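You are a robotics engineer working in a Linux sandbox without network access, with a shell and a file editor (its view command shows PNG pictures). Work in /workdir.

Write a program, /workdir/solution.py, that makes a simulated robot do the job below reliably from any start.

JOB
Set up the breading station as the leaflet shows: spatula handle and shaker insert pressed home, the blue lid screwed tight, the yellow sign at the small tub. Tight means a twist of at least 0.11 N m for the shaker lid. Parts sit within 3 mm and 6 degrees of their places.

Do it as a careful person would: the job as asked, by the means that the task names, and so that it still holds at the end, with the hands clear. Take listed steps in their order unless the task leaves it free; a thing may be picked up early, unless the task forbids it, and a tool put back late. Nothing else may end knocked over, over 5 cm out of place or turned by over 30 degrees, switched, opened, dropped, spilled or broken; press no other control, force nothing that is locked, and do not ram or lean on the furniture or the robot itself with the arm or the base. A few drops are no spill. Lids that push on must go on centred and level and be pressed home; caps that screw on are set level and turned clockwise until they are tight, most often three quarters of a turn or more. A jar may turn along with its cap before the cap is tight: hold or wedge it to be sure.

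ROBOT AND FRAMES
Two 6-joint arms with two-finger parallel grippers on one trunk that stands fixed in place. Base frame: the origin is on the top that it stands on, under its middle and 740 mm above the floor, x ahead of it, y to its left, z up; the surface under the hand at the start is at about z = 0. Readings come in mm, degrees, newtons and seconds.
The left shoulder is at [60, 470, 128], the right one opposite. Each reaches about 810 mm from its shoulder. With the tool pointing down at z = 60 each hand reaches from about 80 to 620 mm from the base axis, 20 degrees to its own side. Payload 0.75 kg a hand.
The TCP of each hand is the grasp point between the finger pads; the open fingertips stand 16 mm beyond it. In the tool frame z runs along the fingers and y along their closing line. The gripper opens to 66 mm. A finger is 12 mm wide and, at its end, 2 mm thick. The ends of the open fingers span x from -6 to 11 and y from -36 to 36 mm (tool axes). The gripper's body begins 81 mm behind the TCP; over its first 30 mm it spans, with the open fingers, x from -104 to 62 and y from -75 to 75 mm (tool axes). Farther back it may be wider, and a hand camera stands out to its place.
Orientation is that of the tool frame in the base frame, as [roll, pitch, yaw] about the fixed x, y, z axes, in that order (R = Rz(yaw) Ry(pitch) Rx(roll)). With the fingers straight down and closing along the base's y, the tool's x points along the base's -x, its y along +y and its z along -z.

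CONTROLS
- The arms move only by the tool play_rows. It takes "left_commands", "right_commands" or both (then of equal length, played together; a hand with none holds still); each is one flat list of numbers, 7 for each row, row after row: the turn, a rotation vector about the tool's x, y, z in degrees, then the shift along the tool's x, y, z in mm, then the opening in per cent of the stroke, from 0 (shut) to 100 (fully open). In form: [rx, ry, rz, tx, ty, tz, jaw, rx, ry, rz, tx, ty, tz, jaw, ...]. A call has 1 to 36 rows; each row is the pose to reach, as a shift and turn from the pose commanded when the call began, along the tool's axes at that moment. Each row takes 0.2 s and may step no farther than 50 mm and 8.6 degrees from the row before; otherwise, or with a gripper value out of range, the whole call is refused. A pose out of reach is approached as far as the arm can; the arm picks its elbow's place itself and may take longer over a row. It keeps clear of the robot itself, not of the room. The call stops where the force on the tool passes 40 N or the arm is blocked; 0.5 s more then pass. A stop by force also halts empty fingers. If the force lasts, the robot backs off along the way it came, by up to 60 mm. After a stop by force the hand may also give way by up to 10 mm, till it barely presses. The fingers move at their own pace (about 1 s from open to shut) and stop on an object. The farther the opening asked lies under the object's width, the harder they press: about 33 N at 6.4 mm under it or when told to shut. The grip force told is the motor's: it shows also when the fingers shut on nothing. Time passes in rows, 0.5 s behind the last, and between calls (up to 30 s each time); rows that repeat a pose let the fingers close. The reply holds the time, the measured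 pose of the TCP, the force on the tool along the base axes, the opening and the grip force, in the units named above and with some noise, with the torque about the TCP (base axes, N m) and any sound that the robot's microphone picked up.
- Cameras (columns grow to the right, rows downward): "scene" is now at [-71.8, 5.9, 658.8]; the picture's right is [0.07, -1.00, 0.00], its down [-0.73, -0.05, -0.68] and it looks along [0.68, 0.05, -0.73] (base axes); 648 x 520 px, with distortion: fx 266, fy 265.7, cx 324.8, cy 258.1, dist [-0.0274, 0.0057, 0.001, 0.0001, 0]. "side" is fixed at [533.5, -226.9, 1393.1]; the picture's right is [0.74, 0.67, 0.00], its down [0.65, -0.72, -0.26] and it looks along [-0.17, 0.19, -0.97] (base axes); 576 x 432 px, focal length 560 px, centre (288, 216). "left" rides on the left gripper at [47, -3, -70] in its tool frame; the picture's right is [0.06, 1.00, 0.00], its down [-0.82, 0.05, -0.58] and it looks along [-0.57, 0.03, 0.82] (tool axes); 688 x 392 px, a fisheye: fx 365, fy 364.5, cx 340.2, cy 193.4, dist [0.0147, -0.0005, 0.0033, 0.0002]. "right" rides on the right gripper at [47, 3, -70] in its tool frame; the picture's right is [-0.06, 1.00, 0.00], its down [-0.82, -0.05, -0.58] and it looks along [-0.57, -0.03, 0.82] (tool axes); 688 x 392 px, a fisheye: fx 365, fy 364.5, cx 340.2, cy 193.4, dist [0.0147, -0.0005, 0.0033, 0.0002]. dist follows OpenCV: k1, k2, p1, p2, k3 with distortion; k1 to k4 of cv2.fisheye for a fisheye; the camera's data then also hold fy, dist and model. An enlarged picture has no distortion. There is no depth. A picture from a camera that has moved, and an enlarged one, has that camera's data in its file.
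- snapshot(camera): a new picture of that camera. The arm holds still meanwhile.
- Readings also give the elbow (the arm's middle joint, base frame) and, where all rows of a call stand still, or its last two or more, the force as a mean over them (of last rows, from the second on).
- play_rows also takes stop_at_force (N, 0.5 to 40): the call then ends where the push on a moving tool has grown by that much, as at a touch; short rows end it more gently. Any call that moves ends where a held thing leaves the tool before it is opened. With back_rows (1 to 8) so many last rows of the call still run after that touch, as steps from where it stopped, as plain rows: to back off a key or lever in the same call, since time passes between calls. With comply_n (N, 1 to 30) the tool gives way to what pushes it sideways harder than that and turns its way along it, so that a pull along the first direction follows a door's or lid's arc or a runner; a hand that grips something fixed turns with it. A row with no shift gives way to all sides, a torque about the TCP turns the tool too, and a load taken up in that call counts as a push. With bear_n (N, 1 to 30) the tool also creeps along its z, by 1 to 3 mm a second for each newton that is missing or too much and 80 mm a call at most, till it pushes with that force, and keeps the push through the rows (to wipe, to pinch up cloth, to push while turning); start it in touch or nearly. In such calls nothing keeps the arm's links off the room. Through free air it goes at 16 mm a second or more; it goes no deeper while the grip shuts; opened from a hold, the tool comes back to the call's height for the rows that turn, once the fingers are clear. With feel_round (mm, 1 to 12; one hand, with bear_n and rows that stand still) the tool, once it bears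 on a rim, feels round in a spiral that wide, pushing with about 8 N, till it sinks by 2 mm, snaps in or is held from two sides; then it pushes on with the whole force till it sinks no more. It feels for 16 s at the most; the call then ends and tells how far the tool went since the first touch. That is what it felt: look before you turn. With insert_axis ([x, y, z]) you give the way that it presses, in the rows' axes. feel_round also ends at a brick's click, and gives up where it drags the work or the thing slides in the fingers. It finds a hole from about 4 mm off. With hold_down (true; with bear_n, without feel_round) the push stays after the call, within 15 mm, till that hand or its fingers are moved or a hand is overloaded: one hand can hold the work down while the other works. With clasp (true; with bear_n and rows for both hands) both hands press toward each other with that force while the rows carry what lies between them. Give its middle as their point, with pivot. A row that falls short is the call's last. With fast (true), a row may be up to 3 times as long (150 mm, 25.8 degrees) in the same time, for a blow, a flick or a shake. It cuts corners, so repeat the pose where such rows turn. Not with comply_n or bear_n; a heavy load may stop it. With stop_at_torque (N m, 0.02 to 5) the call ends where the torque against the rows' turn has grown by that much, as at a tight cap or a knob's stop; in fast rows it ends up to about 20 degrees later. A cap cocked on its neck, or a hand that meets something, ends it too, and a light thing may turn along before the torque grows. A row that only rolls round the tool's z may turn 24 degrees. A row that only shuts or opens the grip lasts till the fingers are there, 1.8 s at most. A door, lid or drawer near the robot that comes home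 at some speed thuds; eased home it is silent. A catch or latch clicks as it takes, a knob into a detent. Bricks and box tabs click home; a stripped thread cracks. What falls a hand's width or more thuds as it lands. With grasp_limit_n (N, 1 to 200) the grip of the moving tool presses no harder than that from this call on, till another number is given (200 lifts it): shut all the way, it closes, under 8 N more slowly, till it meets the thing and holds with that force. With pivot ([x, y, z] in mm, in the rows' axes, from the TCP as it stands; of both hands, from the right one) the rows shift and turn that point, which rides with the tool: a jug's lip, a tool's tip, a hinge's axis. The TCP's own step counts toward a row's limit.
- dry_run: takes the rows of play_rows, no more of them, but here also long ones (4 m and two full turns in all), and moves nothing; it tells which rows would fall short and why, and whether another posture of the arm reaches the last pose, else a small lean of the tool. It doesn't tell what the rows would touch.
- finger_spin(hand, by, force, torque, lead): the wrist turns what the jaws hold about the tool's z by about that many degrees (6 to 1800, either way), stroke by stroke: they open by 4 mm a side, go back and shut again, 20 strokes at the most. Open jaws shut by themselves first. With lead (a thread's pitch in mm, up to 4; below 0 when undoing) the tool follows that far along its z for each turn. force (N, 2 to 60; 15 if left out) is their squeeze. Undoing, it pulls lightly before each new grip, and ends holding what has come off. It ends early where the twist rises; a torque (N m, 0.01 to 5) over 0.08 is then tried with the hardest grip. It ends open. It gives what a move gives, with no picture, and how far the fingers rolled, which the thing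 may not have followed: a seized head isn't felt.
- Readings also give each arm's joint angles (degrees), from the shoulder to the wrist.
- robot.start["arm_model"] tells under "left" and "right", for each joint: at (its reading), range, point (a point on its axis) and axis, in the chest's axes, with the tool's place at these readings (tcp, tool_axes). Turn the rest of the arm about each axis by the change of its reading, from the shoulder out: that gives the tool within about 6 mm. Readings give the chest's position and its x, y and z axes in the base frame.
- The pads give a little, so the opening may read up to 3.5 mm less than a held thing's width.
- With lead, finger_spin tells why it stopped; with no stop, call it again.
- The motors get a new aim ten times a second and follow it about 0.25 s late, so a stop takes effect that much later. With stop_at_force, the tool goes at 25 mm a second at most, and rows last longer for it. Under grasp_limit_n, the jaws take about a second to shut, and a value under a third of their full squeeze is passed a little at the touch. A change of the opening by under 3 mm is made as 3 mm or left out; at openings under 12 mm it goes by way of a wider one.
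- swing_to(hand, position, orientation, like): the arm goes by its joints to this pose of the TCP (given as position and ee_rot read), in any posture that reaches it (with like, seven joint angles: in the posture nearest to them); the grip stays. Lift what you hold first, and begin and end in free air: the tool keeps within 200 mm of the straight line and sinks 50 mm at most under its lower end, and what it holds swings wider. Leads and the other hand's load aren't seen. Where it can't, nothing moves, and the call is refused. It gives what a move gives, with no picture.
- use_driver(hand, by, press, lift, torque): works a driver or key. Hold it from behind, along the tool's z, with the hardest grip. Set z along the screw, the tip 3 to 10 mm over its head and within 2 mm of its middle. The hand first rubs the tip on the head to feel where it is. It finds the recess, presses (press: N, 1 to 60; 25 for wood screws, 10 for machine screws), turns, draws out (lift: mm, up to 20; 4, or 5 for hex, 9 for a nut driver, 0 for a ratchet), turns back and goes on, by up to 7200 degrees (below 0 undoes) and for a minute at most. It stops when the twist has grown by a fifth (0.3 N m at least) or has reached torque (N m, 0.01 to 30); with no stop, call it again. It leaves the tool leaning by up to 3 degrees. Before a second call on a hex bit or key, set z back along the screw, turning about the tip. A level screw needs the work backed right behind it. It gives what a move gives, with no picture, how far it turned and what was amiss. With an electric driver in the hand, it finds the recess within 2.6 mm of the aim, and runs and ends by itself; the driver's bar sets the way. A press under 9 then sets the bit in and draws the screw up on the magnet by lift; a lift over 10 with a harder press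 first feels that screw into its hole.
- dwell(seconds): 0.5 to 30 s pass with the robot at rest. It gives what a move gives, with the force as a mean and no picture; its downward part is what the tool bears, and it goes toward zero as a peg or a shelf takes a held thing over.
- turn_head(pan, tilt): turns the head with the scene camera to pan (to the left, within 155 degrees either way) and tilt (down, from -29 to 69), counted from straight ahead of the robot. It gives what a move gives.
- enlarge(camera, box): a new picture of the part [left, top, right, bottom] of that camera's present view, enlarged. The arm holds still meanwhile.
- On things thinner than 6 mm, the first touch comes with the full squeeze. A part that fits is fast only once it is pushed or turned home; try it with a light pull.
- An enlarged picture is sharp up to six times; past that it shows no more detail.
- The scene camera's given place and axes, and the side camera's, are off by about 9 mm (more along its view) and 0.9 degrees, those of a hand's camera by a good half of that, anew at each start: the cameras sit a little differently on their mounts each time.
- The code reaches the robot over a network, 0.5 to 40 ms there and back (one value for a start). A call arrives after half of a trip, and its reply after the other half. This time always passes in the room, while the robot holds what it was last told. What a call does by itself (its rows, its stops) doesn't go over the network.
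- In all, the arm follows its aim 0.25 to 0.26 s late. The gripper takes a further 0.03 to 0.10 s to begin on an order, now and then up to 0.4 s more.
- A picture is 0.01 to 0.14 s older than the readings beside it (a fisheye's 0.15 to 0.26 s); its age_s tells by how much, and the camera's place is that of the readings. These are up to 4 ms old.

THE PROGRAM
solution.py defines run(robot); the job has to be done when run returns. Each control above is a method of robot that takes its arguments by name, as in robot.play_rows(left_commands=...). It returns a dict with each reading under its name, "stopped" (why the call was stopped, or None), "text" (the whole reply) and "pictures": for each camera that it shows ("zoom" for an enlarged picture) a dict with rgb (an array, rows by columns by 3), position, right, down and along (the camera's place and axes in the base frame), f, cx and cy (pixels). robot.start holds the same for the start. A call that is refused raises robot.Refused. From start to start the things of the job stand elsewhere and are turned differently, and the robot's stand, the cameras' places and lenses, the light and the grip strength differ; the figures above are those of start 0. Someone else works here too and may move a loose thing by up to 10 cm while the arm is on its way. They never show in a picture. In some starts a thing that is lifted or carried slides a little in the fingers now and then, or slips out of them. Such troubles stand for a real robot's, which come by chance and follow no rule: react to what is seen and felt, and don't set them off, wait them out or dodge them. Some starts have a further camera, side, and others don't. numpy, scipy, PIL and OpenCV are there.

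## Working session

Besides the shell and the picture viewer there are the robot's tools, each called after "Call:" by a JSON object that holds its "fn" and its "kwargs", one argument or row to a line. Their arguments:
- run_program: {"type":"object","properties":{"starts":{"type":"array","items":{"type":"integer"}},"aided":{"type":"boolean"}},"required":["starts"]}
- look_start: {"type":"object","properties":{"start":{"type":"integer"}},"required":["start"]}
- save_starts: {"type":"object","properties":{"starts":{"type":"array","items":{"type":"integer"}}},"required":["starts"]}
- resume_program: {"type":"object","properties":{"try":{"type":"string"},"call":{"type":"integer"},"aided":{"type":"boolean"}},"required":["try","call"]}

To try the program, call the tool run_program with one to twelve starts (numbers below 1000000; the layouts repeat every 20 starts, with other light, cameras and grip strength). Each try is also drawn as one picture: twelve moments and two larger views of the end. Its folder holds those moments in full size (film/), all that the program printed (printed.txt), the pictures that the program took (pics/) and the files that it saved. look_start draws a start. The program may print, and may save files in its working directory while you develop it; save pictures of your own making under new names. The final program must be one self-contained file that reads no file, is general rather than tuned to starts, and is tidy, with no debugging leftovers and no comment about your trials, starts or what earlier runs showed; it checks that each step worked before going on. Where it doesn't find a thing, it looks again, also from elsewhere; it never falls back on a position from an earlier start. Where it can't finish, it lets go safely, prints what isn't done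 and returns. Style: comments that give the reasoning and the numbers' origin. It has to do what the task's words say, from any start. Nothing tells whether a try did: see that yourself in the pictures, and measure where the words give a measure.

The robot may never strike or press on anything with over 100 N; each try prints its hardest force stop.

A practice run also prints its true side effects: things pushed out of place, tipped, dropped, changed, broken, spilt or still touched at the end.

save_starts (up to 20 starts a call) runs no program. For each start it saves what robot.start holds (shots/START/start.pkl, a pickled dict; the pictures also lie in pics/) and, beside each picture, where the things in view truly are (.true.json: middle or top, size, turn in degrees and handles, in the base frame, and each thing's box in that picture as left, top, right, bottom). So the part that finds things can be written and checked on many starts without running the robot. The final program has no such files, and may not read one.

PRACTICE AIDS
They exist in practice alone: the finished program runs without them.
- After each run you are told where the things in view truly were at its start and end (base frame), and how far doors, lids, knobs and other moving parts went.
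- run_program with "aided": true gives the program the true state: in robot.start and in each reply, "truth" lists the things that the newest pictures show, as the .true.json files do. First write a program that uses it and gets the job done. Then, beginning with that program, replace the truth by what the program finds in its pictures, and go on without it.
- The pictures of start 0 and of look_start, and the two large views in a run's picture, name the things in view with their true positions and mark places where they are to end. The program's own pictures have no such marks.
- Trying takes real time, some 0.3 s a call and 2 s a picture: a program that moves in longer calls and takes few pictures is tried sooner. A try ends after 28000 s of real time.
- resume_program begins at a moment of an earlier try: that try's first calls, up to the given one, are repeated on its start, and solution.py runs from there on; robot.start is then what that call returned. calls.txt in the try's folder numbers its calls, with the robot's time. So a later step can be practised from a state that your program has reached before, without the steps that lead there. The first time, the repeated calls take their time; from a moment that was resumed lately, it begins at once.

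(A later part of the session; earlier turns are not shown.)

```bash
cd /workdir && cat src/i_scout.py src/gh_hunt.py
```

```text
# ---------------------------------------------------------------------------------------------
# Moving about, and getting to know the place.
# ---------------------------------------------------------------------------------------------

SURE_FIND, FAIR_FIND = 0.84, 0.76  # true finds nearly all have a merit over 0.8, chance ones under 0.72
HUNTS = 3  # for one lost part, each wider than the last, before it is given up
HEAD_POSES = [(5, 58), (20, 50), (-12, 50)]  # pan and tilt; the first has the whole work in the picture's middle


class Mover:
    def __init__(self, robot):
        self.cell = Cell(robot)
        self.belief, self.planner, self.arms = self.cell.belief, Planner(self.cell), self.cell.arms

    def travel(self, arm, joints):
        """Takes an arm somewhere, with open fingers unless they hold something."""
        stations = self.planner.route(arm, joints)
        arm.jaw = arm.jaw if arm.load else STROKE
        stopped = arm.follow(stations, 30.0 if arm.load else 45.0)
        if stopped:
            raise Trouble(f"the {arm.name} arm was stopped on its way: {stopped}")

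    @staticmethod
    def slide(arm, goal, step=15.0):
        stopped = arm.follow(arm.line(goal), step)
        if stopped:
            raise Trouble(f"the {arm.name} hand was stopped: {stopped}")

    @staticmethod
    def resting(arm):
        """Beside its shoulder an arm hides nothing and is in nobody's way."""
        side = np.sign(arm.model.shoulder[1])
        return arm.joints_for(tool_down(arm.model.shoulder + [110, 130 * side, 150], 40 * side))

    def is_resting(self, arm):
        return np.abs(arm.joints - self.resting(arm)).max() < 10

    def rest(self, *arms):
        """Of two arms, one may be in the other's way; that one then goes second."""
        for arm in arms[:-1]:
            with contextlib.suppress(Trouble):
                self.rest(arm)
        for arm in arms[::-1]:
            if not self.is_resting(arm):
                self.travel(arm, self.resting(arm))

    @staticmethod
    def fingers(arm):
        return apply(arm.tool, block(40, arm.opening + 50, -45, TIP + 10))


class Scout(Mover):
    def __init__(self, robot):
        super().__init__(robot)
        self.memory = None, {}  # the head's whole picture at the last survey, and where the parts then were
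        self.misses = collections.Counter()  # hunts in a row that did not find a part

    def clear_view(self):
        """Nothing is known yet, so the hands draw in and up, well over the tallest part (174 mm), before they swing aside."""
        for arm in self.arms.values():
            out = (arm.tool[:3, 3] - arm.model.shoulder) * [1, 1, 0]
            high = arm.model.shoulder * [1, 1, 0] + unit(out) * min(np.linalg.norm(out), 400) + 280 * Z
            arm.jaw = STROKE
            for joints in (arm.joints_for(pose(high, arm.tool[:3, :3])), self.resting(arm)):
                if arm.follow([joints], 45.0):
                    arm.follow([joints], 45.0)

    def turn_head(self, pan, tilt):
        self.cell.call("turn_head", pan=pan, tilt=tilt)
        return self.cell.picture("scene")

    def find_furniture(self):
        """Finds board, leaflet and trays with what is on them; what is missing is sought again with the head turned."""
        known = self.belief.frames
        for head in HEAD_POSES:
            self.turn_head(*head)
            for name in ("board", "leaflet"):
                if name not in known:
                    self.locate(name, WORK_MIDDLE, 450)
            for _ in set(STANDS) - set(known):
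                self.find_tray([name for name in STANDS if name not in known])
            if all(name in known for name in FURNITURE):
                if head != HEAD_POSES[0]:
                    self.turn_head(*HEAD_POSES[0])
                return
        raise Trouble("not to be seen: " + ", ".join(name for name in FURNITURE if name not in known))

    def locate(self, name, middle, radius):
        """Seeks board, leaflet or a tray in the whole picture, and takes its pose from an enlarged one. Returns that, or None."""
        cell = self.cell
        for rough in cell.seek(cell.picture("scene"), name, middle, radius)[:2]:
            picture = cell.picture("scene", apply(rough, THINGS[name].corners * 1.15))
            fits = [cell.try_at(picture, name, rough @ pose(rotation=Z * flip), slack, slack / 2.7)
                    for slack in (4, 9) for flip in (0, 180)[:1 + (name in STANDS)]]
            quality, place = max(fits, key=lambda fit: fit[0])
            if quality > (GOOD_MATCH if name in self.belief.frames else 0.55):  # while nothing hides them, they reach 0.65
                cell.enter(picture, name, place)
                return picture
        return None

    def find_tray(self, trays):
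        """Finds one of some trays. From afar they look alike, and so do their ends; the stands and what stands in them tell."""
        cell = self.cell
        for rough in cell.seek(cell.picture("scene"), trays[0], WORK_MIDDLE, 650, tries=5, least=0.3)[:3]:
            picture, options = cell.picture("scene", apply(rough, block(260, 350, 0, 60))), []
            for tray, flip, slack in itertools.product(trays, (0, 180), (5, 10)):
                quality, place = cell.try_at(picture, tray, rough @ pose(rotation=Z * flip), slack, slack / 2.5)
                filled = np.mean([self.stand_for(picture, name, tray, place)[0] for name in CARGO[tray] if name in IN_STANDS])
                note(f"      {tray} {flip}: {quality:.2f} {filled:.2f}")  #DBG
                options.append((quality + filled / 2 if filled > 0.25 else 0, tray, place))
            merit, tray, place = max(options, key=lambda option: option[0])
            if merit > 0.68:  # a true tray reaches 0.75 and more
                cell.enter(picture, tray, place)
                self.find_cargo(picture, tray)
                return

    def find_cargo(self, picture, tray):
        """Enters the parts that stand upright on a tray; any that are not found here are hunted later."""
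        cell = self.cell
        for name in CARGO[tray]:
            if name in IN_STANDS:
                stand = self.stand_for(picture, name, tray, self.belief.pose(tray))[1]
                self.belief.put(name, Frame(tray, stand), scatter_of(1.2, 1.2, 0.6, 1.5, 1.5, 2))
                if cell.observe(picture, name) is not False:
                    continue
                self.belief.forget(name)
            for place in cell.seek(picture, name, self.belief.pose(tray)[:3, 3], 190, tries=3)[:1]:
                cell.enter(picture, name, self.facing(name, place, self.belief.pose(tray)))

    def stand_for(self, picture, name, tray, place):
        """Of a tray's stands that fit a thing, the one that shows its colour best: (how well, the thing's pose on the tray)."""
        fitting = [pose((x, y, TRAY_FLOOR)) for x, y, width, _, _, wall in STANDS[tray]
                   if abs(width - 2 * wall - 2 * THINGS[name].high[0]) < 5]
        return max(((self.cell.colour_at(picture, name, place @ stand), stand) for stand in fitting), key=lambda option: option[0])

    @staticmethod
    def facing(name, place, like):
        """Of the poses that look the same, the one that is turned most like another."""
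        off = yaw_of(inverse(like) @ place)
        return place @ pose(rotation=Z * (wrap(off, THINGS[name].period or 1e-6) - off))

    def calibrate(self, arm):
        """Three views of known things in different postures tell the arm's errors to a few millimetres."""
        side, board = np.sign(arm.model.shoulder[1]), self.belief.pose("board")[:3, 3]
        tray = min(STANDS, key=lambda name: np.linalg.norm(self.belief.pose(name)[:3, 3] - arm.model.shoulder))
        for target, yaw, dip, distance, marks in ((board, -70, 42, 460, ["board"]), (board, -105, 35, 470, ["board"]),
                                                  (self.belief.pose(tray)[:3, 3], -25, 65, 360, [tray, *CARGO[tray][:2]])):
            self.travel(arm, arm.joints_for(self.planner.aimed(arm, target, yaw * side, dip, distance)))
            self.cell.look(arm.name, [arm.name, *marks])
            self.cell.look("scene", [arm.name], self.fingers(arm))
            note_state(self)  #DBG
        self.rest(arm)

    def track(self, support):
        """Board and trays are light and slide when a part rubs on them. Returns the picture that shows one, or None.
        One that has slid along an edge still fits by half, so the match has to be a good one."""
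        for slack in (8, 35):
            self.belief.loosen(support, scatter_of(slack, slack, 0, 0, 0, slack / 3.5))
            before = self.belief.pose(support)  #DBG
            picture = self.cell.picture("scene", self.cell.corners(support, 2 * slack))
            if self.cell.observe(picture, support, 0.6 if slack < 20 else 0.5):
                note(f"   tracked {support} {difference(before, self.belief.pose(support))[[0, 1, 5]].round(1)}")  #DBG
                return picture
        return None

    def relocate(self, support):
        return self.track(support) or self.locate(support, self.belief.pose(support)[:3, 3], 150)

    def survey(self, covered=()):
        """A part may have fallen, or someone else may have moved one. With both arms out of the way, looks whether each
        is where it is believed to be, and seeks those that are not."""
        cell, belief = self.cell, self.belief
        self.rest(*self.arms.values())
        for support in (*SUPPORTS, None):
            picture = support and self.relocate(support)
            for name in PARTS:
                if name not in belief.frames:
                    cell.lose(name)
                elif name not in (*cell.doubtful, *covered) and belief.root(name) == (support or name):
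                    belief.loosen(name, scatter_of(0.7, 0.7, 0, 0, 0, 0.7))
                    if not picture or cell.observe(picture, name) is False:
                        picture = None
                        if cell.observe(cell.picture("scene", cell.corners(name, 20)), name) is False:
                            cell.lose(name)
        whole = cell.picture("scene"), belief.pose("view")
        # What fell may hide what it fell on, so it comes first.
        for name in [name for name in cell.doubtful if self.misses[name] < HUNTS]:
            self.misses[name] = 0 if self.find(name, *whole) else self.misses[name] + 1
        if not cell.doubtful:
            self.memory = whole[0], {name: belief.pose(name) for name in PARTS}
        self.rest(*self.arms.values())

    def spots(self, name, picture, eye, near):
        """Where in the head's whole picture a thing may be. Returns how likely each pixel is the thing's, and spots of the
        table with the doubt about each (mm), likeliest first. Since the last survey only what has moved shows a change."""
        (before, poses), view = self.memory, inverse(eye)
        changed, left = np.ones(picture.size[::-1], np.float32), np.zeros(picture.size[::-1], np.uint8)
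        if before:
            change = np.linalg.norm(picture.colour - before.colour, axis=2)
            changed = np.clip(change / (3 * np.median(change)) - 1, 0, 1)  # the median is the grain
            outline = cv2.convexHull(picture.project(apply(view @ poses[name], THINGS[name].corners)).astype(np.int32))
            left = cv2.dilate(cv2.fillConvexPoly(left, outline, 1), np.ones((5, 5)))
        likely = np.where(left, 0.6, changed) * (picture.tinted(TINTS[name]) if name in TINTS else 1)
        size = np.sort(THINGS[name].high - THINGS[name].low)[1:].mean()
        heat = cv2.GaussianBlur(np.float32(likely * np.where(left, 0.2, 1)), (0, 0), size * picture.focal[0] / 2100)
        grid = np.array(np.meshgrid(np.arange(60, 700, 4), np.arange(-700, 700, 4), 0)).reshape(3, -1).T
        heat = View.at(heat, picture.project(apply(view, grid)))
        # What shows no change is hidden, most likely near where it was last.
        merit, out = (heat + 0.02) / (1 + (np.linalg.norm(grid[:, :2] - near[:2], axis=1) / 200) ** 2), []
        for rank in range(4 + 3 * self.misses[name]):
            # What was only knocked a little shows hardly any change either, so its last place comes second.
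            beside = np.linalg.norm(grid[:, :2] - near[:2], axis=1) < 20
            best = (merit * beside if rank == 1 and merit[beside].any() else merit).argmax()
            out.append((grid[best].astype(float), 8 + THINGS[name].high.max() / 6 if heat[best] > 0.1 else 45))
            merit = merit * (np.linalg.norm(grid - grid[best], axis=1) > 70)
        return likely, out

    def close_views(self, name, spot):
        """Views of a spot by the head's camera, and by the hands' from two other sides, or more after a hunt has failed."""
        cell, reach = self.cell, max(THINGS[name].high - THINGS[name].low) + 100
        around = spot + block(reach, reach, 0, 70)
        self.rest(*self.arms.values())
        views, eyes = [cell.keep(cell.picture("scene", around), name)], []
        for _ in range(2 + self.misses[name]):
            outlooks = [(*self.planner.outlook(arm, around, (35, 50, 65), eyes), arm) for arm in self.arms.values()]
            _, joints, arm = min(outlooks, key=lambda outlook: outlook[0])
            if joints is not None:
                with contextlib.suppress(Trouble):
                    self.rest(cell.other(arm))
                    self.travel(arm, joints)
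                    picture = cell.picture(arm.name)
                    for support in SUPPORTS:
                        cell.observe(picture, support)
                    views.append(cell.keep(picture, name))
                    eyes.append(self.belief.pose("view")[:3, 3])
        return views

    def find(self, name, picture, eye):
        """Seeks a thing that may lie anyhow, spot by spot, and enters it. A fair find, as a milky tub may give, counts
        only if no spot gives a sure one. Returns whether it was found."""
        cell, belief = self.cell, self.belief
        note(f"   FIND {name}")  #DBG
        self.rest(*self.arms.values())
        last = belief.pose(name if name in belief.frames else next(tray for tray in CARGO if name in CARGO[tray]))
        likely, spots = self.spots(name, picture, eye, last[:3, 3])
        whole, best = View(picture, eye, apply(inverse(eye), cell.screens(name, None)), likely), (FAIR_FIND - 0.04 * self.misses[name], None)
        for spot, spread in spots:
            hunt = Hunt(name, whole, self.close_views(name, spot), self.misses[name])
            for guess in hunt.guesses(spot, spread) + [place for place in (last, self.memory[1].get(name)) if place is not None]:
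                merit, place = hunt.judge(guess)
                # It rests on something and lies in nothing.
                gap = least_gap(apply(place, THINGS[name].blocks), self.planner.obstacles(but=cell.doubtful))
                note(f"      hunt {name} spot {spot} {spread:.0f}: q {merit:.2f} gap {gap:.1f} at {apply(place, THINGS[name].middle).round()} tilt {tilt_of(place):.0f} pat {hunt.pattern(place):.2f} {hunt.pattern(THINGS[name].upside_down(place)):.2f}")  #DBG
                if merit - 0.1 * (abs(gap) > 7) > best[0]:
                    best = merit - 0.1 * (abs(gap) > 7), hunt.right_way_up(place)
            if best[0] > SURE_FIND:
                break
        if best[1] is None:
            return False
        place = self.facing(name, best[1], last)
        riders = [other for other in belief.things() if belief.frames[other].parent == name]
        for rider in riders:
            belief.hang(rider, None)
        lever = carried(-place[:3, :3] @ THINGS[name].middle)
        belief.put(name, Frame("board", inverse(belief.pose("board")) @ place), np.zeros((6, 6)))
        belief.hang(name, None)
        belief.loosen(name, lever @ scatter_of(1.2, 1.2, 1.2, 1.5, 1.5, 1.5) @ lever.T)
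        belief.hang(name, cell.support_at(apply(place, THINGS[name].middle)))
        cell.doubtful.remove(name)
        note_found(self, name, best[0])  #DBG
        return True


# ---------------------------------------------------------------------------------------------
# A part that fell can lie anyhow, so its pose is sought in several pictures at once.
# ---------------------------------------------------------------------------------------------

class View:
    """A picture that is kept, with the camera's pose, what hides things in it, and how likely each pixel is a given thing's."""

    def __init__(self, picture, eye, screens, likely):
        self.picture, self.inverse, self.screens, self.likely = picture, inverse(eye), screens, np.float32(likely)
        self.blurred = functools.cache(lambda cell: cv2.GaussianBlur(self.likely, (0, 0), cell / 2))
        # Where edges lie thick, as on the sifter's grid, any outline finds some.
        self.clutter = functools.cache(lambda cell: cv2.GaussianBlur(picture.edge_map(cell).mean(0, dtype=np.float32), (0, 0), 3) / 255)

    @staticmethod
    def at(image, pixels):
        column, row = (np.clip(pixels[..., k] + 0.5, 0, image.shape[1 - k] - 1).astype(np.int32) for k in (0, 1))
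        return image[row, column]


class Hunt:
    """Many guesses climb toward a better fit of a thing's colour and edges to all views, from coarse to fine."""

    def __init__(self, name, whole, close, seed):
        self.name, self.thing, self.whole, self.close, self.random = name, THINGS[name], whole, close, np.random.default_rng(seed)
        shape, blocks, self.half = self.thing.shape, self.thing.blocks - self.thing.middle, (self.thing.high - self.thing.low) / 2
        ways = shape.edges[:, 1] - shape.edges[:, 0]
        # An edge between two facets of a rounded side is seldom an outline, so it gets fewer points.
        bend = np.degrees(np.arccos(np.clip((shape.normals[:, 0] * shape.normals[:, 1]).sum(1), -1, 1)))
        run = np.cumsum(np.linalg.norm(ways, axis=1) * np.maximum(shape.trust[:, 0] * np.minimum(bend + 10, 100) / 100, shape.trust[:, 1]))
        marks = (np.arange(130) + 0.5) * run[-1] / 130
        edge = np.searchsorted(run, marks)
        points = shape.edges[edge, 1] - ways[edge] * ((run[edge] - marks) / np.diff(run, prepend=0)[edge])[:, None] - self.thing.middle
        self.points, self.normals, self.trust = np.float32([points, points + unit(ways[edge])]), shape.normals[edge], shape.trust[edge]
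        sides = blocks[:, [1, 3, 4]] - blocks[:, :1]
        volume = np.abs(np.linalg.det(sides))
        which = self.random.choice(len(blocks), 48, p=volume / volume.sum())
        self.bulk = np.float32(blocks[which, 0] + np.einsum("ij,ijk->ik", self.random.uniform(size=(48, 3)), sides[which]))

    def scores(self, turns, middles, scale, edges=True):
        """How well each pose fits, within about scale mm. It cannot lie below the table."""
        total = np.minimum(middles[:, 2] + (turns[:, 2] @ (self.thing.blocks.reshape(-1, 3) - self.thing.middle).T).min(1) + scale, 0) / 20
        for view in [self.whole, *self.close]:
            axes, origins = np.float32(view.inverse[:3, :3] @ turns), np.float32(apply(view.inverse, middles))
            picture, across = view.picture, axes.transpose(0, 2, 1)
            cell = int(2 ** np.clip(np.round(np.log2(scale * picture.focal[0] / np.linalg.norm(origins[0]))), 0, 4))
            eye = -np.einsum("nij,ni->nj", axes, origins)
            # The more of the picture a pose explains, the better it is; a bar seen end on explains little.
            area = np.abs(unit(eye)) @ unit(1 / self.half)
            total += (0.3 + 0.7 * area) * (view.at(view.blurred(cell), picture.project(self.bulk @ across + origins[:, None])).mean(1) - 0.2)
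            if edges:
                pixels, ahead = (picture.project(points @ across + origins[:, None]) for points in self.points)
                first, second = ((eye @ n.T - (n * self.points[0]).sum(1)) / np.linalg.norm(eye, axis=1)[:, None] for n in self.normals.transpose(1, 0, 2))
                weight = np.where(np.minimum(first, second) > 0.2, self.trust[:, 1], self.trust[:, 0]) * (np.maximum(first, second) > -0.1)
                lengths = np.sqrt(np.maximum(1 - (unit(eye) @ (self.points[1] - self.points[0]).T) ** 2, 0))
                fits = picture.edginess(pixels, ahead - pixels, cell) - view.at(view.clutter(cell), pixels / cell + 0.5)
                total += 1.5 * (fits * weight * lengths).sum(1) / (weight.sum(1) + 15)
        return total

    def best(self, turns, middles, scale, count):
        """The best poses that differ by more than scale; those that a turn about z makes alike count as one."""
        score = np.concatenate([self.scores(turns[k:k + 1000], middles[k:k + 1000], scale) for k in range(0, len(turns), 1000)])
        spin = turns[:, :, :1] * turns[:, None, :, 0] * self.half[0] * (self.thing.period == 180)
        marks = np.c_[middles, turns[:, :, 2] * self.half.max(), spin.reshape(-1, 9) / 2]
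        if self.thing.period == 90:
            marks = np.c_[marks, (turns[:, :, 0] ** 4 + turns[:, :, 1] ** 4) * self.half[0]]
        order, chosen = np.argsort(-score), []
        while len(order) and len(chosen) < count:
            chosen.append(order[0])
            order = order[np.linalg.norm(marks[order] - marks[order[0]], axis=1) > scale]
        return turns[chosen], middles[chosen]

    def guesses(self, spot, spread):
        """Poses for the thing, best first. It lies within about spread mm of the head's line of sight to a spot of the table."""
        count, random, eye = 60000, self.random, inverse(self.whole.inverse)[:3, 3]
        # Most things that fall stay near upright, and most come to lie low.
        tilted = Rotation.from_rotvec(random.normal(size=(count // 2, 3)) * [0.4, 0.4, 0]) * Rotation.from_rotvec(np.outer(random.uniform(0, 2 * np.pi, count // 2), Z))
        turns = np.r_[tilted.as_matrix(), Rotation.from_quat(random.normal(size=(count // 2, 4))).as_matrix()]
        heights = 70 * random.uniform(size=count) ** 2 - (turns[:, 2] @ (self.thing.corners - self.thing.middle).T).min(1)
        middles = spot + np.outer(heights / eye[2], eye - spot) + random.normal(size=(count, 3)) * [spread, spread, 0]
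        coarse = np.clip(self.half.max() / 5, 5, 10)
        better = np.argsort(-np.concatenate([self.scores(turns[k:k + 5000], middles[k:k + 5000], coarse, False) for k in range(0, count, 5000)]))[:12000]
        turns, middles = turns[better], middles[better]
        levers = np.sqrt((self.half ** 2).sum() - self.half ** 2)
        for scale, number in zip(coarse * np.array([1, 0.6, 0.35, 0.2]), (160, 80, 40, 16)):
            turns, middles = self.best(turns, middles, scale, number)
            for _ in range(5):
                steps = random.normal(size=(len(turns), 24, 6)) * random.uniform(0.2, 1, (len(turns), 24, 1)) * scale
                steps[:, 0] = 0
                turned = turns[:, None] @ Rotation.from_rotvec(steps[..., 3:].reshape(-1, 3) / levers).as_matrix().reshape(-1, 24, 3, 3)
                slid = middles[:, None] + steps[..., :3]
                climb = np.arange(len(turns)), self.scores(turned.reshape(-1, 3, 3), slid.reshape(-1, 3), scale).reshape(-1, 24).argmax(1)
                turns, middles = turned[climb], slid[climb]
        out = [pose(middle - rotation @ self.thing.middle, rotation) for rotation, middle in zip(*self.best(turns, middles, 4.0, 6))]
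        # The sifter's plate makes most of its outline and fits as well with the knob on its other face.
        return out + [place @ pose(Z * SIFTER_PLATE, X * 180) for place in out[:3] if self.name == "sifter"]

    def refine(self, place):
        """Draws a guess onto the edges of all views. Returns how well it then fits them, and the pose."""
        lever = carried(-place[:3, :3] @ self.thing.middle)
        for slack in (2.0, 1.0):
            scatter = scatter_of(*[slack] * 3, *np.degrees(slack / np.sqrt((self.half ** 2).sum() - self.half ** 2)))
            scatter, fits = lever @ in_axes(place) @ scatter @ in_axes(place).T @ lever.T, []
            for view in self.close:
                # Each view is itself off by about 0.7 mm.
                axes, own = in_axes(view.inverse), scatter_of(0.7, 0.7, 0.7, 0.2, 0.2, 0.2)
                fit = match(view.picture, self.thing.shape, view.inverse @ place, axes @ (scatter + own) @ axes.T, view.screens, keep=1)
                if fit and fit.count >= 25:
                    gain = scatter @ np.linalg.inv(scatter + own)
                    place = moved(place, gain @ axes.T @ fit.step)
                    scatter = scatter - gain @ (scatter + own - np.linalg.inv(np.linalg.inv(scatter + own) + axes.T @ fit.information @ axes)) @ gain.T
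                fits.append((fit.quality, min(fit.count, 100)) if fit and fit.count >= 25 else (0.25, 40))
        quality, weight = np.array(fits).T
        return quality @ weight / weight.sum(), place

    def likeness(self, place, views):
        """How likely the pixels that the thing would cover in some views are the thing's, up to 0.6."""
        values = []
        for view in views:
            local = apply(view.inverse @ place, self.bulk + self.thing.middle)
            pixels = view.picture.project(local)
            values += list(view.at(view.likely, pixels)[~hidden(local, view.screens) & view.picture.inside(pixels)])
        return min(np.mean(values), 0.6) if values else 0.3

    def judge(self, guess):
        """Merit and pose for a guess. Edges alone fit by chance, as on the holders' rims; colour and change then don't."""
        quality, place = self.refine(guess)
        colour = self.likeness(place, self.close) if self.name in TINTS else 0.5
        return quality + 0.3 * colour + 0.25 * self.likeness(place, [self.whole]), place

    def pattern(self, place):
        """Above 0 if the views show a pattern where the thing has one, below 0 if it is plain there."""
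        total = 0.0
        for view, (dark, light, normal) in itertools.product(self.close, self.thing.patterns):
            local = apply(view.inverse @ place, [dark, light])
            slant, pixels = -unit(local[0].mean(0)) @ (view.inverse @ place)[:3, :3] @ normal, view.picture.project(local)
            if slant > 0.3:
                seen = ~hidden(local[0], view.screens) & ~hidden(local[1], view.screens) & view.picture.inside(pixels).all(0)
                dark, light = View.at(view.picture.colour[..., 0], pixels)
                total += slant * ((light - dark - 0.13) * seen).mean()  # shading alone makes less than 0.13
        return total

    def right_way_up(self, place):
        """Of a pose and the one upside down from it, the one that the thing's patterns bear out, or else the more upright."""
        if not self.thing.patterns and self.name != REVERSIBLE:
            return place
        return max((place, self.thing.upside_down(place)), key=lambda way: self.pattern(way) + 0.001 * way[2, 2])
```

```bash
cd /workdir && cat src/f_arm.py src/g_sight.py
```

```text
# ---------------------------------------------------------------------------------------------
# The arms. "Joints" are always the true angles; the readings lack the zeros that the belief finds.
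# ---------------------------------------------------------------------------------------------

class Trouble(Exception):
    """A step did not go as planned."""


class Arm:
    def __init__(self, cell, name):
        self.cell, self.name, self.camera = cell, name, name + " camera"
        start, belief = cell.robot.start, cell.belief
        self.model = Kinematics(start["arm_model"][name], np.array(start["chest position"]))
        self.linkage = Linkage(name + " foot", self.model)
        self.take(start)
        self.mount = inverse(self.reading) @ Lens(start["pictures"][name]).stated
        # Spreads of the errors of foot, joint zeros, link lengths and camera mount, as calibrations of both arms gave them.
        foot, axes = carried(-self.model.shoulder), in_axes(self.mount)
        belief.put(name + " foot", Frame(None, np.eye(4)), foot @ scatter_of(3, 3, 3, 0.45, 0.45, 0.45) @ foot.T)
        belief.put(name, self.linkage, scatter_of(1.1, 1.1, 1.1, 2.4, 1.4, 2.4, 1.3, 1.3))
        belief.put(self.camera, Frame(name, self.mount), axes @ scatter_of(3, 3, 5.5, 0.36, 0.36, 0.36) @ axes.T)
        self.heading, self.jaw, self.grasp, self.held_at = np.zeros(6), self.opening, None, 0.0
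        self.command = self.command_for(self.joints, self.heading)

    def take(self, reply):
        angles = Rotation.from_euler("xyz", reply[self.name + "_ee_rot"], degrees=True)
        self.reading = pose(reply[self.name + "_position"], angles.as_matrix())
        self.linkage.reading = self.model.joints(self.reading)
        self.opening = reply[self.name + "_grip_width"]

    @property
    def joints(self):
        return self.linkage.joints

    @property
    def tool(self):
        return self.cell.belief.pose(self.name)

    @property
    def load(self):
        return next((name for name in THINGS if name in self.cell.belief.frames and self.cell.belief.frames[name].parent == self.name), None)

    def tool_at(self, joints):
        return self.cell.belief.pose(self.linkage.parent) @ self.linkage.true.tool(joints)

    def joints_for(self, tool):
        return self.linkage.true.joints(inverse(self.cell.belief.pose(self.linkage.parent)) @ tool)

    def within(self, tool, span):
        """Whether the wrist would be no farther than this from the shoulder."""
        return np.linalg.norm(tool[:3, 3] - tool[:3, 2] * self.model.hand - self.model.shoulder) < span

    def strain(self, joints):
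        """0 in an easy posture, rising toward a straight or folded elbow, a straight wrist or a joint's end.
        To keep clear of itself, the robot turns the first joint by at most 65 degrees outward and 76 inward."""
        reading = joints - self.linkage.zeros
        if not -74.5 < reading[0] * np.sign(self.model.shoulder[1]) < 62:
            return np.inf
        spare = np.minimum(reading - self.model.limits[:, 0], self.model.limits[:, 1] - reading).min()
        shares = np.array([(70 - reading[2]) / 36, (reading[2] - 135) / 20, (40 - reading[4]) / 22, (25 - spare) / 19])
        return np.inf if shares.max() > 1 else 3 * (np.maximum(shares, 0) ** 2).sum()

    def blocks(self, joints, opening):
        """The fingers' blocks, and those of the gripper's body and the two links."""
        tool, points, axes = self.linkage.true.chain(joints)
        links = [beam(points[k], points[k + 1], axes[1], 80, 90) for k in (1, 2)]
        foot = self.cell.belief.pose(self.linkage.parent)
        return apply(foot @ tool, finger_blocks(round(opening))), apply(foot, np.r_[apply(tool, BODY), links])

    def command_for(self, joints, heading):
        """What the motors must be told so that the joints come to rest here after moving in the given directions.
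        They sag in proportion to the moment arms of upper arm, forearm and hand (in m), and friction holds them
        back by a band; both were fitted to readings of slow moves."""
        tool, points, axes = self.model.chain(joints)
        masses = np.array([points[1:3].mean(0), points[2:4].mean(0), apply(tool, [-8, 0, -110])])
        beyond = np.arange(6)[:, None] < [2, 4, 6]
        moment = (np.einsum("ijk,ik->ij", np.cross(masses - points[:, None], -Z), axes) * beyond).sum(1) / 1000
        band = np.array([0.22, 0.18 + 0.57 * abs(moment[1]), 0.5, 0.12, 0.1, 0.3])
        return joints - self.linkage.zeros - moment * [0, 1.24, 1.38, 3.2, 4.1, -4.0] + band * heading

    def play(self, commands, **options):
        start = inverse(self.model.tool(self.command))
        steps = [start @ self.model.tool(command) for command in commands]
        rows = [np.r_[turn_of(step), step[:3, 3], np.clip(100 * self.jaw / STROKE, 0, 100)] for step in steps]
        reply = self.cell.call("play_rows", **{self.name + "_commands": np.ravel(rows).tolist()}, **options)
        stopped = reply["stopped"] or next((key for key in reply if "out of reach" in key), None)
        # After a stop the motors just hold the arm where it is.
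        self.command = self.command_for(self.joints, 0.0) if stopped else commands[-1]
        self.cell.check_loads()
        return stopped

    def spaced(self, stations, step, angle=7.0):
        """Joint angles from the first station (left out) to the last, with the tool's steps within the limits."""
        out = []
        for a, b in zip(stations, stations[1:]):
            rates = np.array([self.model.jacobian(a + (b - a) * share) @ (b - a) for share in (0, 0.25, 0.5, 0.75, 1)])
            count = 1.05 * (np.linalg.norm(rates.reshape(-1, 2, 3), axis=2) / [step, angle]).max()
            out += list(np.linspace(a, b, int(count) + 2)[1:])
        return out

    def follow(self, stations, step=40.0, touching=False, **options):
        """Runs through joint stations at step mm a row. Returns why it was stopped, or None."""
        path = self.spaced([self.joints] + list(stations), step, min(7.0, step / 2))
        while path:
            # The rows of one call are all counted from its start, so an error in the command grows with the way.
            before, start, commands = self.joints, self.tool, [self.command]
            at = before
            while path and len(commands) < 25 and np.linalg.norm(difference(start, self.tool_at(at))[3:]) < 125:
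                self.heading = np.where(np.abs(path[0] - at) > 0.01, np.sign(path[0] - at), self.heading)
                at = path.pop(0)
                commands += self.spaced([commands[-1], self.command_for(at, self.heading)], 49.0, 8.3)
            stopped = self.play(commands[1:], **options)
            note(f"         lag {difference(self.tool_at(at), self.tool).round(1)}")  #DBG
            if stopped:
                return stopped
            if not touching:
                # In free air the tool ends within 8 mm of its aim 99 times in 100, and hardly ever beyond 11.
                if np.linalg.norm(difference(self.tool_at(at), self.tool)[:3]) > 13:
                    self.ease()
                    return "it lags"
                self.resync(np.abs(self.joints - before) > 0.15)
        return None

    def resync(self, sliding=True):
        """A joint that has just slid lies at the edge of its band, and any other within it; that tells the command."""
        ahead, behind = self.command_for(self.joints, 1.5), self.command_for(self.joints, -1.5)
        self.command = np.where(sliding, self.command_for(self.joints, self.heading), np.clip(self.command, behind, ahead))

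    def line(self, goal, start=None):
        """Joint stations along a straight way of the tool."""
        start = self.tool if start is None else start
        count = int(np.linalg.norm(goal[:3, 3] - start[:3, 3]) / 25) + 1
        return [self.joints_for(between(start, goal, (k + 1) / count)) for k in range(count)]

    def nudge(self, shift, point):
        """A fine shift, in free air, of a point that rides with the tool. The wrist's joints stick and slip by half a
        degree, so only the three big joints move."""
        rates = carried(point - self.tool[:3, 3]) @ self.linkage.true.jacobian(self.joints)
        before, change = self.joints, np.r_[np.linalg.solve(rates[:3, :3], shift), 0, 0, 0]
        moving = np.abs(change) > 0.04
        # A joint that turns back overshoots if it is given its whole band at once.
        heading = np.sign(change) * np.where(np.sign(change) == self.heading, 1.0, 0.75)
        goal = np.where(moving, self.command_for(before + change, heading), self.command)
        if self.play(self.spaced([self.command, goal], 5.0) + [goal]):
            raise Trouble(f"the {self.name} hand met something")
        went = (self.joints - before) * np.sign(change)
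        note(f"         nudge {change[:3].round(2)} went {went[:3].round(2)} rev {(moving & (np.sign(change) != self.heading))[:3].astype(int)}")  #DBG
        sliding = moving & (went > 0.07)
        self.heading = np.where(sliding, np.sign(change), self.heading)
        self.resync(sliding)

    def settle_at(self, goal, tolerance, point):
        """Brings a point (tool axes) to where it lies with the tool at goal, within a tolerance across and one in height."""
        for _ in range(6):
            at = apply(self.tool, point)
            miss = apply(goal, point) - at
            note(f"      settle {self.name} {miss.round(1)} turn {difference(self.tool, goal)[3:].round(1)}")  #DBG
            if np.linalg.norm(miss / np.repeat(tolerance, (2, 1))) < 1:
                break
            self.nudge(0.85 * miss, at)

    def downward(self):
        """Straight down as the rows must give it: in the axes of the commanded tool, which lacks the joints' zeros."""
        down = np.r_[-self.cell.belief.pose(self.linkage.parent)[2, :3], 0, 0, 0]
        rates = self.model.jacobian(self.joints - self.linkage.zeros) @ np.linalg.solve(self.linkage.true.jacobian(self.joints), down)
        return (unit(rates[:3]) @ self.model.tool(self.command)[:3, :3]).tolist()

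    def bear(self, force, rows=5, **options):
        """Presses straight down with a force; the push stays till it is eased."""
        return self.play([self.command] * rows, bear_n=force, insert_axis=self.downward(), **options)

    def ease(self):
        """Takes all push off the tool, which would else spring on by up to 25 mm when the fingers open.
        The robot does that itself at a stop, so the hand creeps down to the lightest touch."""
        down = np.linalg.solve(self.linkage.true.jacobian(self.joints), np.r_[-Z, 0, 0, 0])
        before = self.joints
        if not self.play([self.command + down * way for way in np.arange(1, 9) * 0.8], stop_at_force=0.5):
            self.heading = np.sign(down)
            self.resync((self.joints - before) * self.heading > 0.15)

    def grip(self, opening, **options):
        self.jaw = opening
        self.play([self.command] * 2, **options)


# ---------------------------------------------------------------------------------------------
# Sight: taking pictures, following known things in them, and seeking things that are not known.
# ---------------------------------------------------------------------------------------------

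GOOD_MATCH = 0.45  # true matches mostly reach 0.5 to 0.9, chance ones stay under 0.37
SUPPORTS = {"board": BOARD_TOP, "utensil tray": TRAY_FLOOR, "tub tray": TRAY_FLOOR}
FURNITURE = (*SUPPORTS, "leaflet")
SIGNS = ("yellow sign", "orange sign")
IN_STANDS = ("spatula head", "spatula handle", *SIGNS)  # these may lean a little
# Points along a tray's margin, where its grey mostly lies bare.
TRAY_MARGIN = np.linspace(rect(205, 295, 8), np.roll(rect(205, 295, 8), 1, 0), 5, endpoint=False).reshape(-1, 3)
WORK_MIDDLE = np.array([400.0, 0, 0])  # of the table's part that the arms reach


class Cell:
    """The robot with its belief."""

    def __init__(self, robot):
        self.robot, self.belief, self.at_rest, self.sounds = robot, Belief(), True, ""
        self.doubtful = []  # things that are no longer where the belief has them, in the order in which they went
        self.arms = {name: Arm(self, name) for name in ("left", "right")}
        self.lenses = {name: Lens(robot.start["pictures"][name]) for name in ("scene", "left", "right")}
        self.belief.put("head", Frame(None, self.lenses["scene"].stated), np.zeros((6, 6)))
        self.belief.put("scene camera", Frame("head", np.eye(4)), scatter_of(6, 6, 10, 0.7, 0.7, 0.7))

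    def call(self, control, **arguments):
        try:
            reply = getattr(self.robot, control)(**arguments)
        except self.robot.Refused as refusal:
            raise Trouble(f"{control} was refused: {refusal}") from refusal
        for arm in self.arms.values():
            before = arm.linkage.reading
            arm.take(reply)
            # What the error model leaves out grows with the way that the joints have gone.
            way = np.abs(arm.linkage.reading - before).sum()
            self.belief.loosen(arm.name, way / 100 * scatter_of(0.04, 0.04, 0.04, 0.08, 0.08, 0.08, 0, 0))
        self.at_rest = control == "dwell"
        self.sounds += str(reply.get("heard", ""))
        return reply

    def check_loads(self):
        """Fingers that have shut farther than on their load have lost it. Till it is found again the belief has it
        on the ground straight below."""
        for arm in self.arms.values():
            name = arm.load
            if name and arm.opening < max(arm.held_at - 4, arm.held_at / 2):
                self.belief.hang(name, None)
                corners = self.corners(name)
                self.belief.frames[name].local[2, 3] -= corners[:, 2].min() - self.ground(corners).max()
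                self.lose(name)
                raise Trouble(f"the {name} slipped out of the fingers")

    def lose(self, name):
        if name not in self.doubtful:
            self.doubtful.append(name)

    def other(self, arm):
        return self.arms["left" if arm.name == "right" else "right"]

    def picture(self, camera, around=None):
        """A picture, enlarged about some points if they are given; its pose is the belief's frame "view"."""
        if not self.at_rest:
            self.call("dwell", seconds=0.5)  # the arm still creeps by half a millimetre when a move returns
            self.check_loads()
        box = None if around is None else self.box(camera, around)
        if box is None:
            picture = Picture(self.robot.snapshot(camera=camera)["pictures"][camera])
        else:
            picture = Picture(self.robot.enlarge(camera=camera, box=box)["pictures"]["zoom"])
        if camera == "scene" and box is None:
            self.belief.frames["head"].local = picture.stated
        nominal = self.belief.pose("head") if camera == "scene" else self.arms[camera].reading @ self.arms[camera].mount
        aim = pose(rotation=(inverse(nominal) @ picture.stated)[:3, :3])
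        shake = (0.05, 0.01) if camera == "scene" else (0.25, 0.07)
        self.belief.put("view", Frame(camera + " camera", aim), scatter_of(*np.repeat(shake, 3)))
        note_picture(self, camera, picture)  #DBG
        return picture

    def box(self, camera, points):
        lens, local = self.lenses[camera], apply(inverse(self.belief.pose(camera + " camera")), points)
        pixels = lens.project(local)
        half = np.maximum(np.ptp(pixels, axis=0) / 2 + 6, lens.size.min() / 12)
        if local[:, 2].min() < 20 or half.max() > 0.45 * lens.size.min():
            return None
        middle = np.clip((pixels.min(0) + pixels.max(0)) / 2, half, lens.size - half)
        return np.r_[middle - half, middle + half].tolist()

    def corners(self, name, margin=0.0):
        thing = THINGS[name]
        return apply(self.belief.pose(name), thing.corners + margin * np.sign(thing.corners - thing.middle))

    def screens(self, but, behind):
        """Faces of all that may hide something, but for one thing or pair of fingers and the arm behind the camera."""
        faces = [apply(self.belief.pose(name), THINGS[name].shape.faces) for name in self.belief.things()
                 if name != but and name not in self.doubtful]
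        for arm in self.arms.values():
            if arm.name != but:
                faces.append(apply(arm.tool, finger_shape(arm.opening).faces))
            if arm is not behind:
                faces.append(faces_of(arm.blocks(arm.joints, arm.opening)[1]))
        return np.concatenate(faces)

    def screens_in_view(self, but):
        behind = next((arm for arm in self.arms.values() if self.belief.rides_on("view", arm.name)), None)
        return apply(inverse(self.belief.pose("view")), self.screens(but, behind))

    def keep(self, picture, name):
        """The newest picture as a view in which to hunt for a thing."""
        likely = picture.tinted(TINTS[name]) if name in TINTS else np.full(picture.size[::-1], 0.2)
        return View(picture, self.belief.pose("view"), self.screens_in_view(name), likely)

    def fit(self, picture, name, narrow=False):
        """Matches a thing, or a hand's fingers, near where the belief has it. Returns the match and what learn needs."""
        shape = finger_shape(self.arms[name].opening) if name in self.arms else THINGS[name].shape
        place, slope = self.belief.relative(name, "view")
        # No shape is exact, so each view of it has a small error of its own.
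        own = (0.35, 0.4) if name in self.arms else (1.2, 0.3) if name in (*STANDS, "leaflet") else (0.15, 0.12)
        scatter = slope @ self.belief.covariance @ slope.T + scatter_of(*np.repeat(own, 3))
        if narrow:
            found = Match(picture, shape, place, scatter, self.screens_in_view(name), np.zeros(6))
        else:
            found = match(picture, shape, place, scatter, self.screens_in_view(name))
        note_match(self, picture, name, found, place)  #DBG
        return found, slope, scatter

    def observe(self, picture, name, least=GOOD_MATCH):
        """Learns from a thing in a picture. True if it is there, False if it is not, None if the picture cannot tell."""
        found, slope, scatter = self.fit(picture, name)
        if found is None or found.count < 25:
            return None
        if found.merit < least - 0.01 or found.surprise > 40:
            return False
        self.belief.learn(slope, scatter, found.information, found.evidence)
        return True

    def look(self, camera, names, around=None):
        picture = self.picture(camera, around)
        return {name: self.observe(picture, name) for name in names if name in self.belief.frames}

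    def is_over(self, support, points, margin=0.0):
        if support not in self.belief.frames:
            return np.zeros(len(points), bool)
        return (np.abs(apply(inverse(self.belief.pose(support)), points)[:, :2]) < THINGS[support].high[:2] + margin).all(1)

    def support_at(self, point):
        return next((name for name in SUPPORTS if self.is_over(name, point[None])[0]), None)

    def ground(self, points):
        """Height of the table, tray or board at some points."""
        return np.max([level * self.is_over(name, points) for name, level in SUPPORTS.items()], axis=0)

    def free_spots(self, name, middle, radius, pitch):
        """A grid of places for a thing's foot within a circle of the table. Board, trays and leaflet share no ground."""
        ticks = np.arange(-radius, radius + 1, pitch)
        grid = np.array(np.meshgrid(ticks, ticks, 0)).reshape(3, -1).T
        grid = grid[np.linalg.norm(grid, axis=1) <= radius] + np.r_[middle[:2], 0]
        if name not in FURNITURE:
            return grid + np.outer(self.ground(grid), Z)
        for other in set(FURNITURE).intersection(self.belief.frames) - {name}:
            grid = grid[~self.is_over(other, grid, THINGS[name].high[:2].min() - 2 * pitch)]
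        return grid[np.abs(grid[:, 0] - WORK_MIDDLE[0]) < 300]

    def candidates(self, picture, name, middle, radius):
        """Upright poses within a circle of the table where a thing's colour and outline fit the picture.
        Each comes with its score and with the coarseness of the grid that was tried."""
        thing, view = THINGS[name], inverse(self.belief.pose("view"))
        pixel = apply(view, np.r_[middle[:2], 0])[2] / picture.focal[0]
        cell = int(2 ** np.clip(np.round(np.log2(np.sort(thing.high - thing.low)[1] / pixel / 16)), 1, 4))
        pitch = cell * pixel
        grid = self.free_spots(name, middle, radius, pitch)
        grid = grid[picture.inside(picture.project(apply(view, grid + thing.middle)))]
        tint = cv2.blur(picture.tinted(TINTS[name]), (3, 3)) if name in TINTS else np.ones(picture.size[::-1], np.float32)
        if name not in STANDS and len(grid):
            pixels = picture.project(apply(view, grid[:, None] + np.outer([0.2, 0.5, 0.8], Z) * thing.high[2]))
            grid = grid[View.at(cv2.blur(tint, (3 * cell,) * 2) if name in FURNITURE else tint, pixels).max(1) > 0.3]
        turns = int(np.radians(thing.period) * np.linalg.norm(thing.high[:2]) / 1.25 / pitch) + 1
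        yaws, found = np.arange(turns if len(grid) else 0) * thing.period / turns, []
        # The leaflet faces its reader; seen edge on it would fit any long line.
        for yaw in yaws[np.abs(yaws - 270) < 70] if name == "leaflet" else yaws:
            turned, anchor = pose(rotation=Z * yaw), np.median(grid, axis=0)
            place = view @ shifted(turned, anchor)
            outline = Outline(picture, thing.shape, place, np.zeros((0, 4, 3)), count=120, margin=-500)
            if len(outline.points) < 12:
                continue
            shifts, bare = (grid - anchor) @ view[:3, :3].T, np.zeros(len(grid))
            if name in STANDS:
                bare = 0.3 * View.at(tint, picture.project(apply(place, TRAY_MARGIN) + shifts[:, None])).mean(1)
            better = np.argsort(-outline.slid_scores(place, shifts, cell, every=4) - bare)[:100 + len(grid) // 20]
            scores = outline.slid_scores(place, shifts[better], cell) + bare[better]
            for _ in range(6):
                best = grid[better[scores.argmax()]]
                found.append((scores.max(), shifted(turned, best), (pitch, thing.period / turns)))
                scores = scores * (np.linalg.norm(grid[better] - best, axis=1) > 1.5 * pitch)
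        return found

    def seek(self, picture, name, middle, radius, tries=4, least=GOOD_MATCH):
        """The poses at which a thing matches a picture, best first. The belief is left as it was."""
        found = sorted(self.candidates(picture, name, middle, radius), key=lambda candidate: -candidate[0])
        tried, fits = [], []
        for score, guess, (pitch, step) in found:
            corners = apply(guess, THINGS[name].corners)
            if any(np.linalg.norm(corners - other, axis=1).max() < 3 * pitch for other in tried) or self.taken(name, guess, 1.5 * pitch):
                continue
            if len(tried) == tries or (fits and score < 0.75 * found[0][0]):
                break
            tried.append(corners)
            fit = self.try_at(picture, name, guess, pitch, step)
            note(f"      seek {name} {guess[:3, 3].round()} {yaw_of(guess):.0f} {score:.2f} -> {fit[0]:.2f}")  #DBG
            if fit[0] > least:
                fits.append(fit)
        return [place for _, place in sorted(fits, key=lambda fit: -fit[0])]

    def try_at(self, picture, name, guess, shift, yaw):
        """Quality and pose of a thing's best match near a guess that may be off by some shift and yaw."""
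        known, view = self.belief.traced("view")
        # The guess takes up the camera's error across the table, but not that of its height and tilt.
        slope = np.diag([0, 0, 1, 1, 1, 0]) @ carried(guess[:3, 3] - known[:3, 3]) @ view
        scatter = slope @ self.belief.covariance @ slope.T + scatter_of(0.7 * shift, 0.7 * shift, 1, 1, 1, 0.7 * yaw + 0.1)
        place = inverse(known) @ guess
        fit = match(picture, THINGS[name].shape, place, in_axes(known).T @ scatter @ in_axes(known), self.screens_in_view(name), keep=1)
        return (0.0, guess) if fit is None or fit.count < 25 else (fit.quality, known @ moved(place, fit.step))

    def colour_at(self, picture, name, place):
        """0 to 1: how far the picture has a thing's colour where its upper half would be."""
        spots = apply(inverse(self.belief.pose("view")) @ place, np.outer([0.6, 0.7, 0.8, 0.9], Z) * THINGS[name].high[2])
        return float(picture.sample(picture.tinted(TINTS[name]), picture.project(spots)[None]).mean())

    def taken(self, name, place, slack):
        """Whether a thing at this pose would lie in another one; trays, board and leaflet don't share any ground."""
        if name in FURNITURE:
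            others = [apply(self.belief.pose(other), THINGS[other].corners * [1, 1, 50]) for other in self.belief.things()
                      if other != name and other in FURNITURE]
            return bool(others) and least_gap(apply(place, THINGS[name].corners * [1, 1, 50])[None], np.array(others)) < -10 - slack
        others = self.belief.blocks([other for other in self.belief.things() if other not in (name, *SUPPORTS, *self.doubtful)])
        return len(others) > 0 and least_gap(apply(place, THINGS[name].blocks), others) < -4 - slack

    def enter(self, picture, name, place):
        """Puts a thing that was found into the belief, as well known as the picture shows it and resting on its ground."""
        view = self.belief.pose("view")
        self.belief.put(name, Frame("view", inverse(view) @ place), scatter_of(8, 8, 15, 2, 2, 2))
        found, slope, scatter = self.fit(picture, name, narrow=True)
        if found.count:
            self.belief.learn(slope, scatter, found.information, found.evidence)
        self.belief.hang(name, None)
        place = self.belief.pose(name)
        height = 0 if name in FURNITURE else self.ground(place[None, :3, 3])[0]
        play = (0.2, 0.05, 0.05) if name in FURNITURE else (0.6, 1.5, 1.5) if name in IN_STANDS else (0.6, 0.3, 0.3)
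        self.belief.assume(name, None, flat_pose(*place[:2, 3], height, yaw_of(place)), scatter_of(1e3, 1e3, *play, 1e3))
        if name not in FURNITURE:
            self.belief.hang(name, self.support_at(place[:3, 3]))
        note(f"   enter {name} {self.belief.pose(name)[:3, 3].round(1)} {yaw_of(self.belief.pose(name)):.1f}")  #DBG
```

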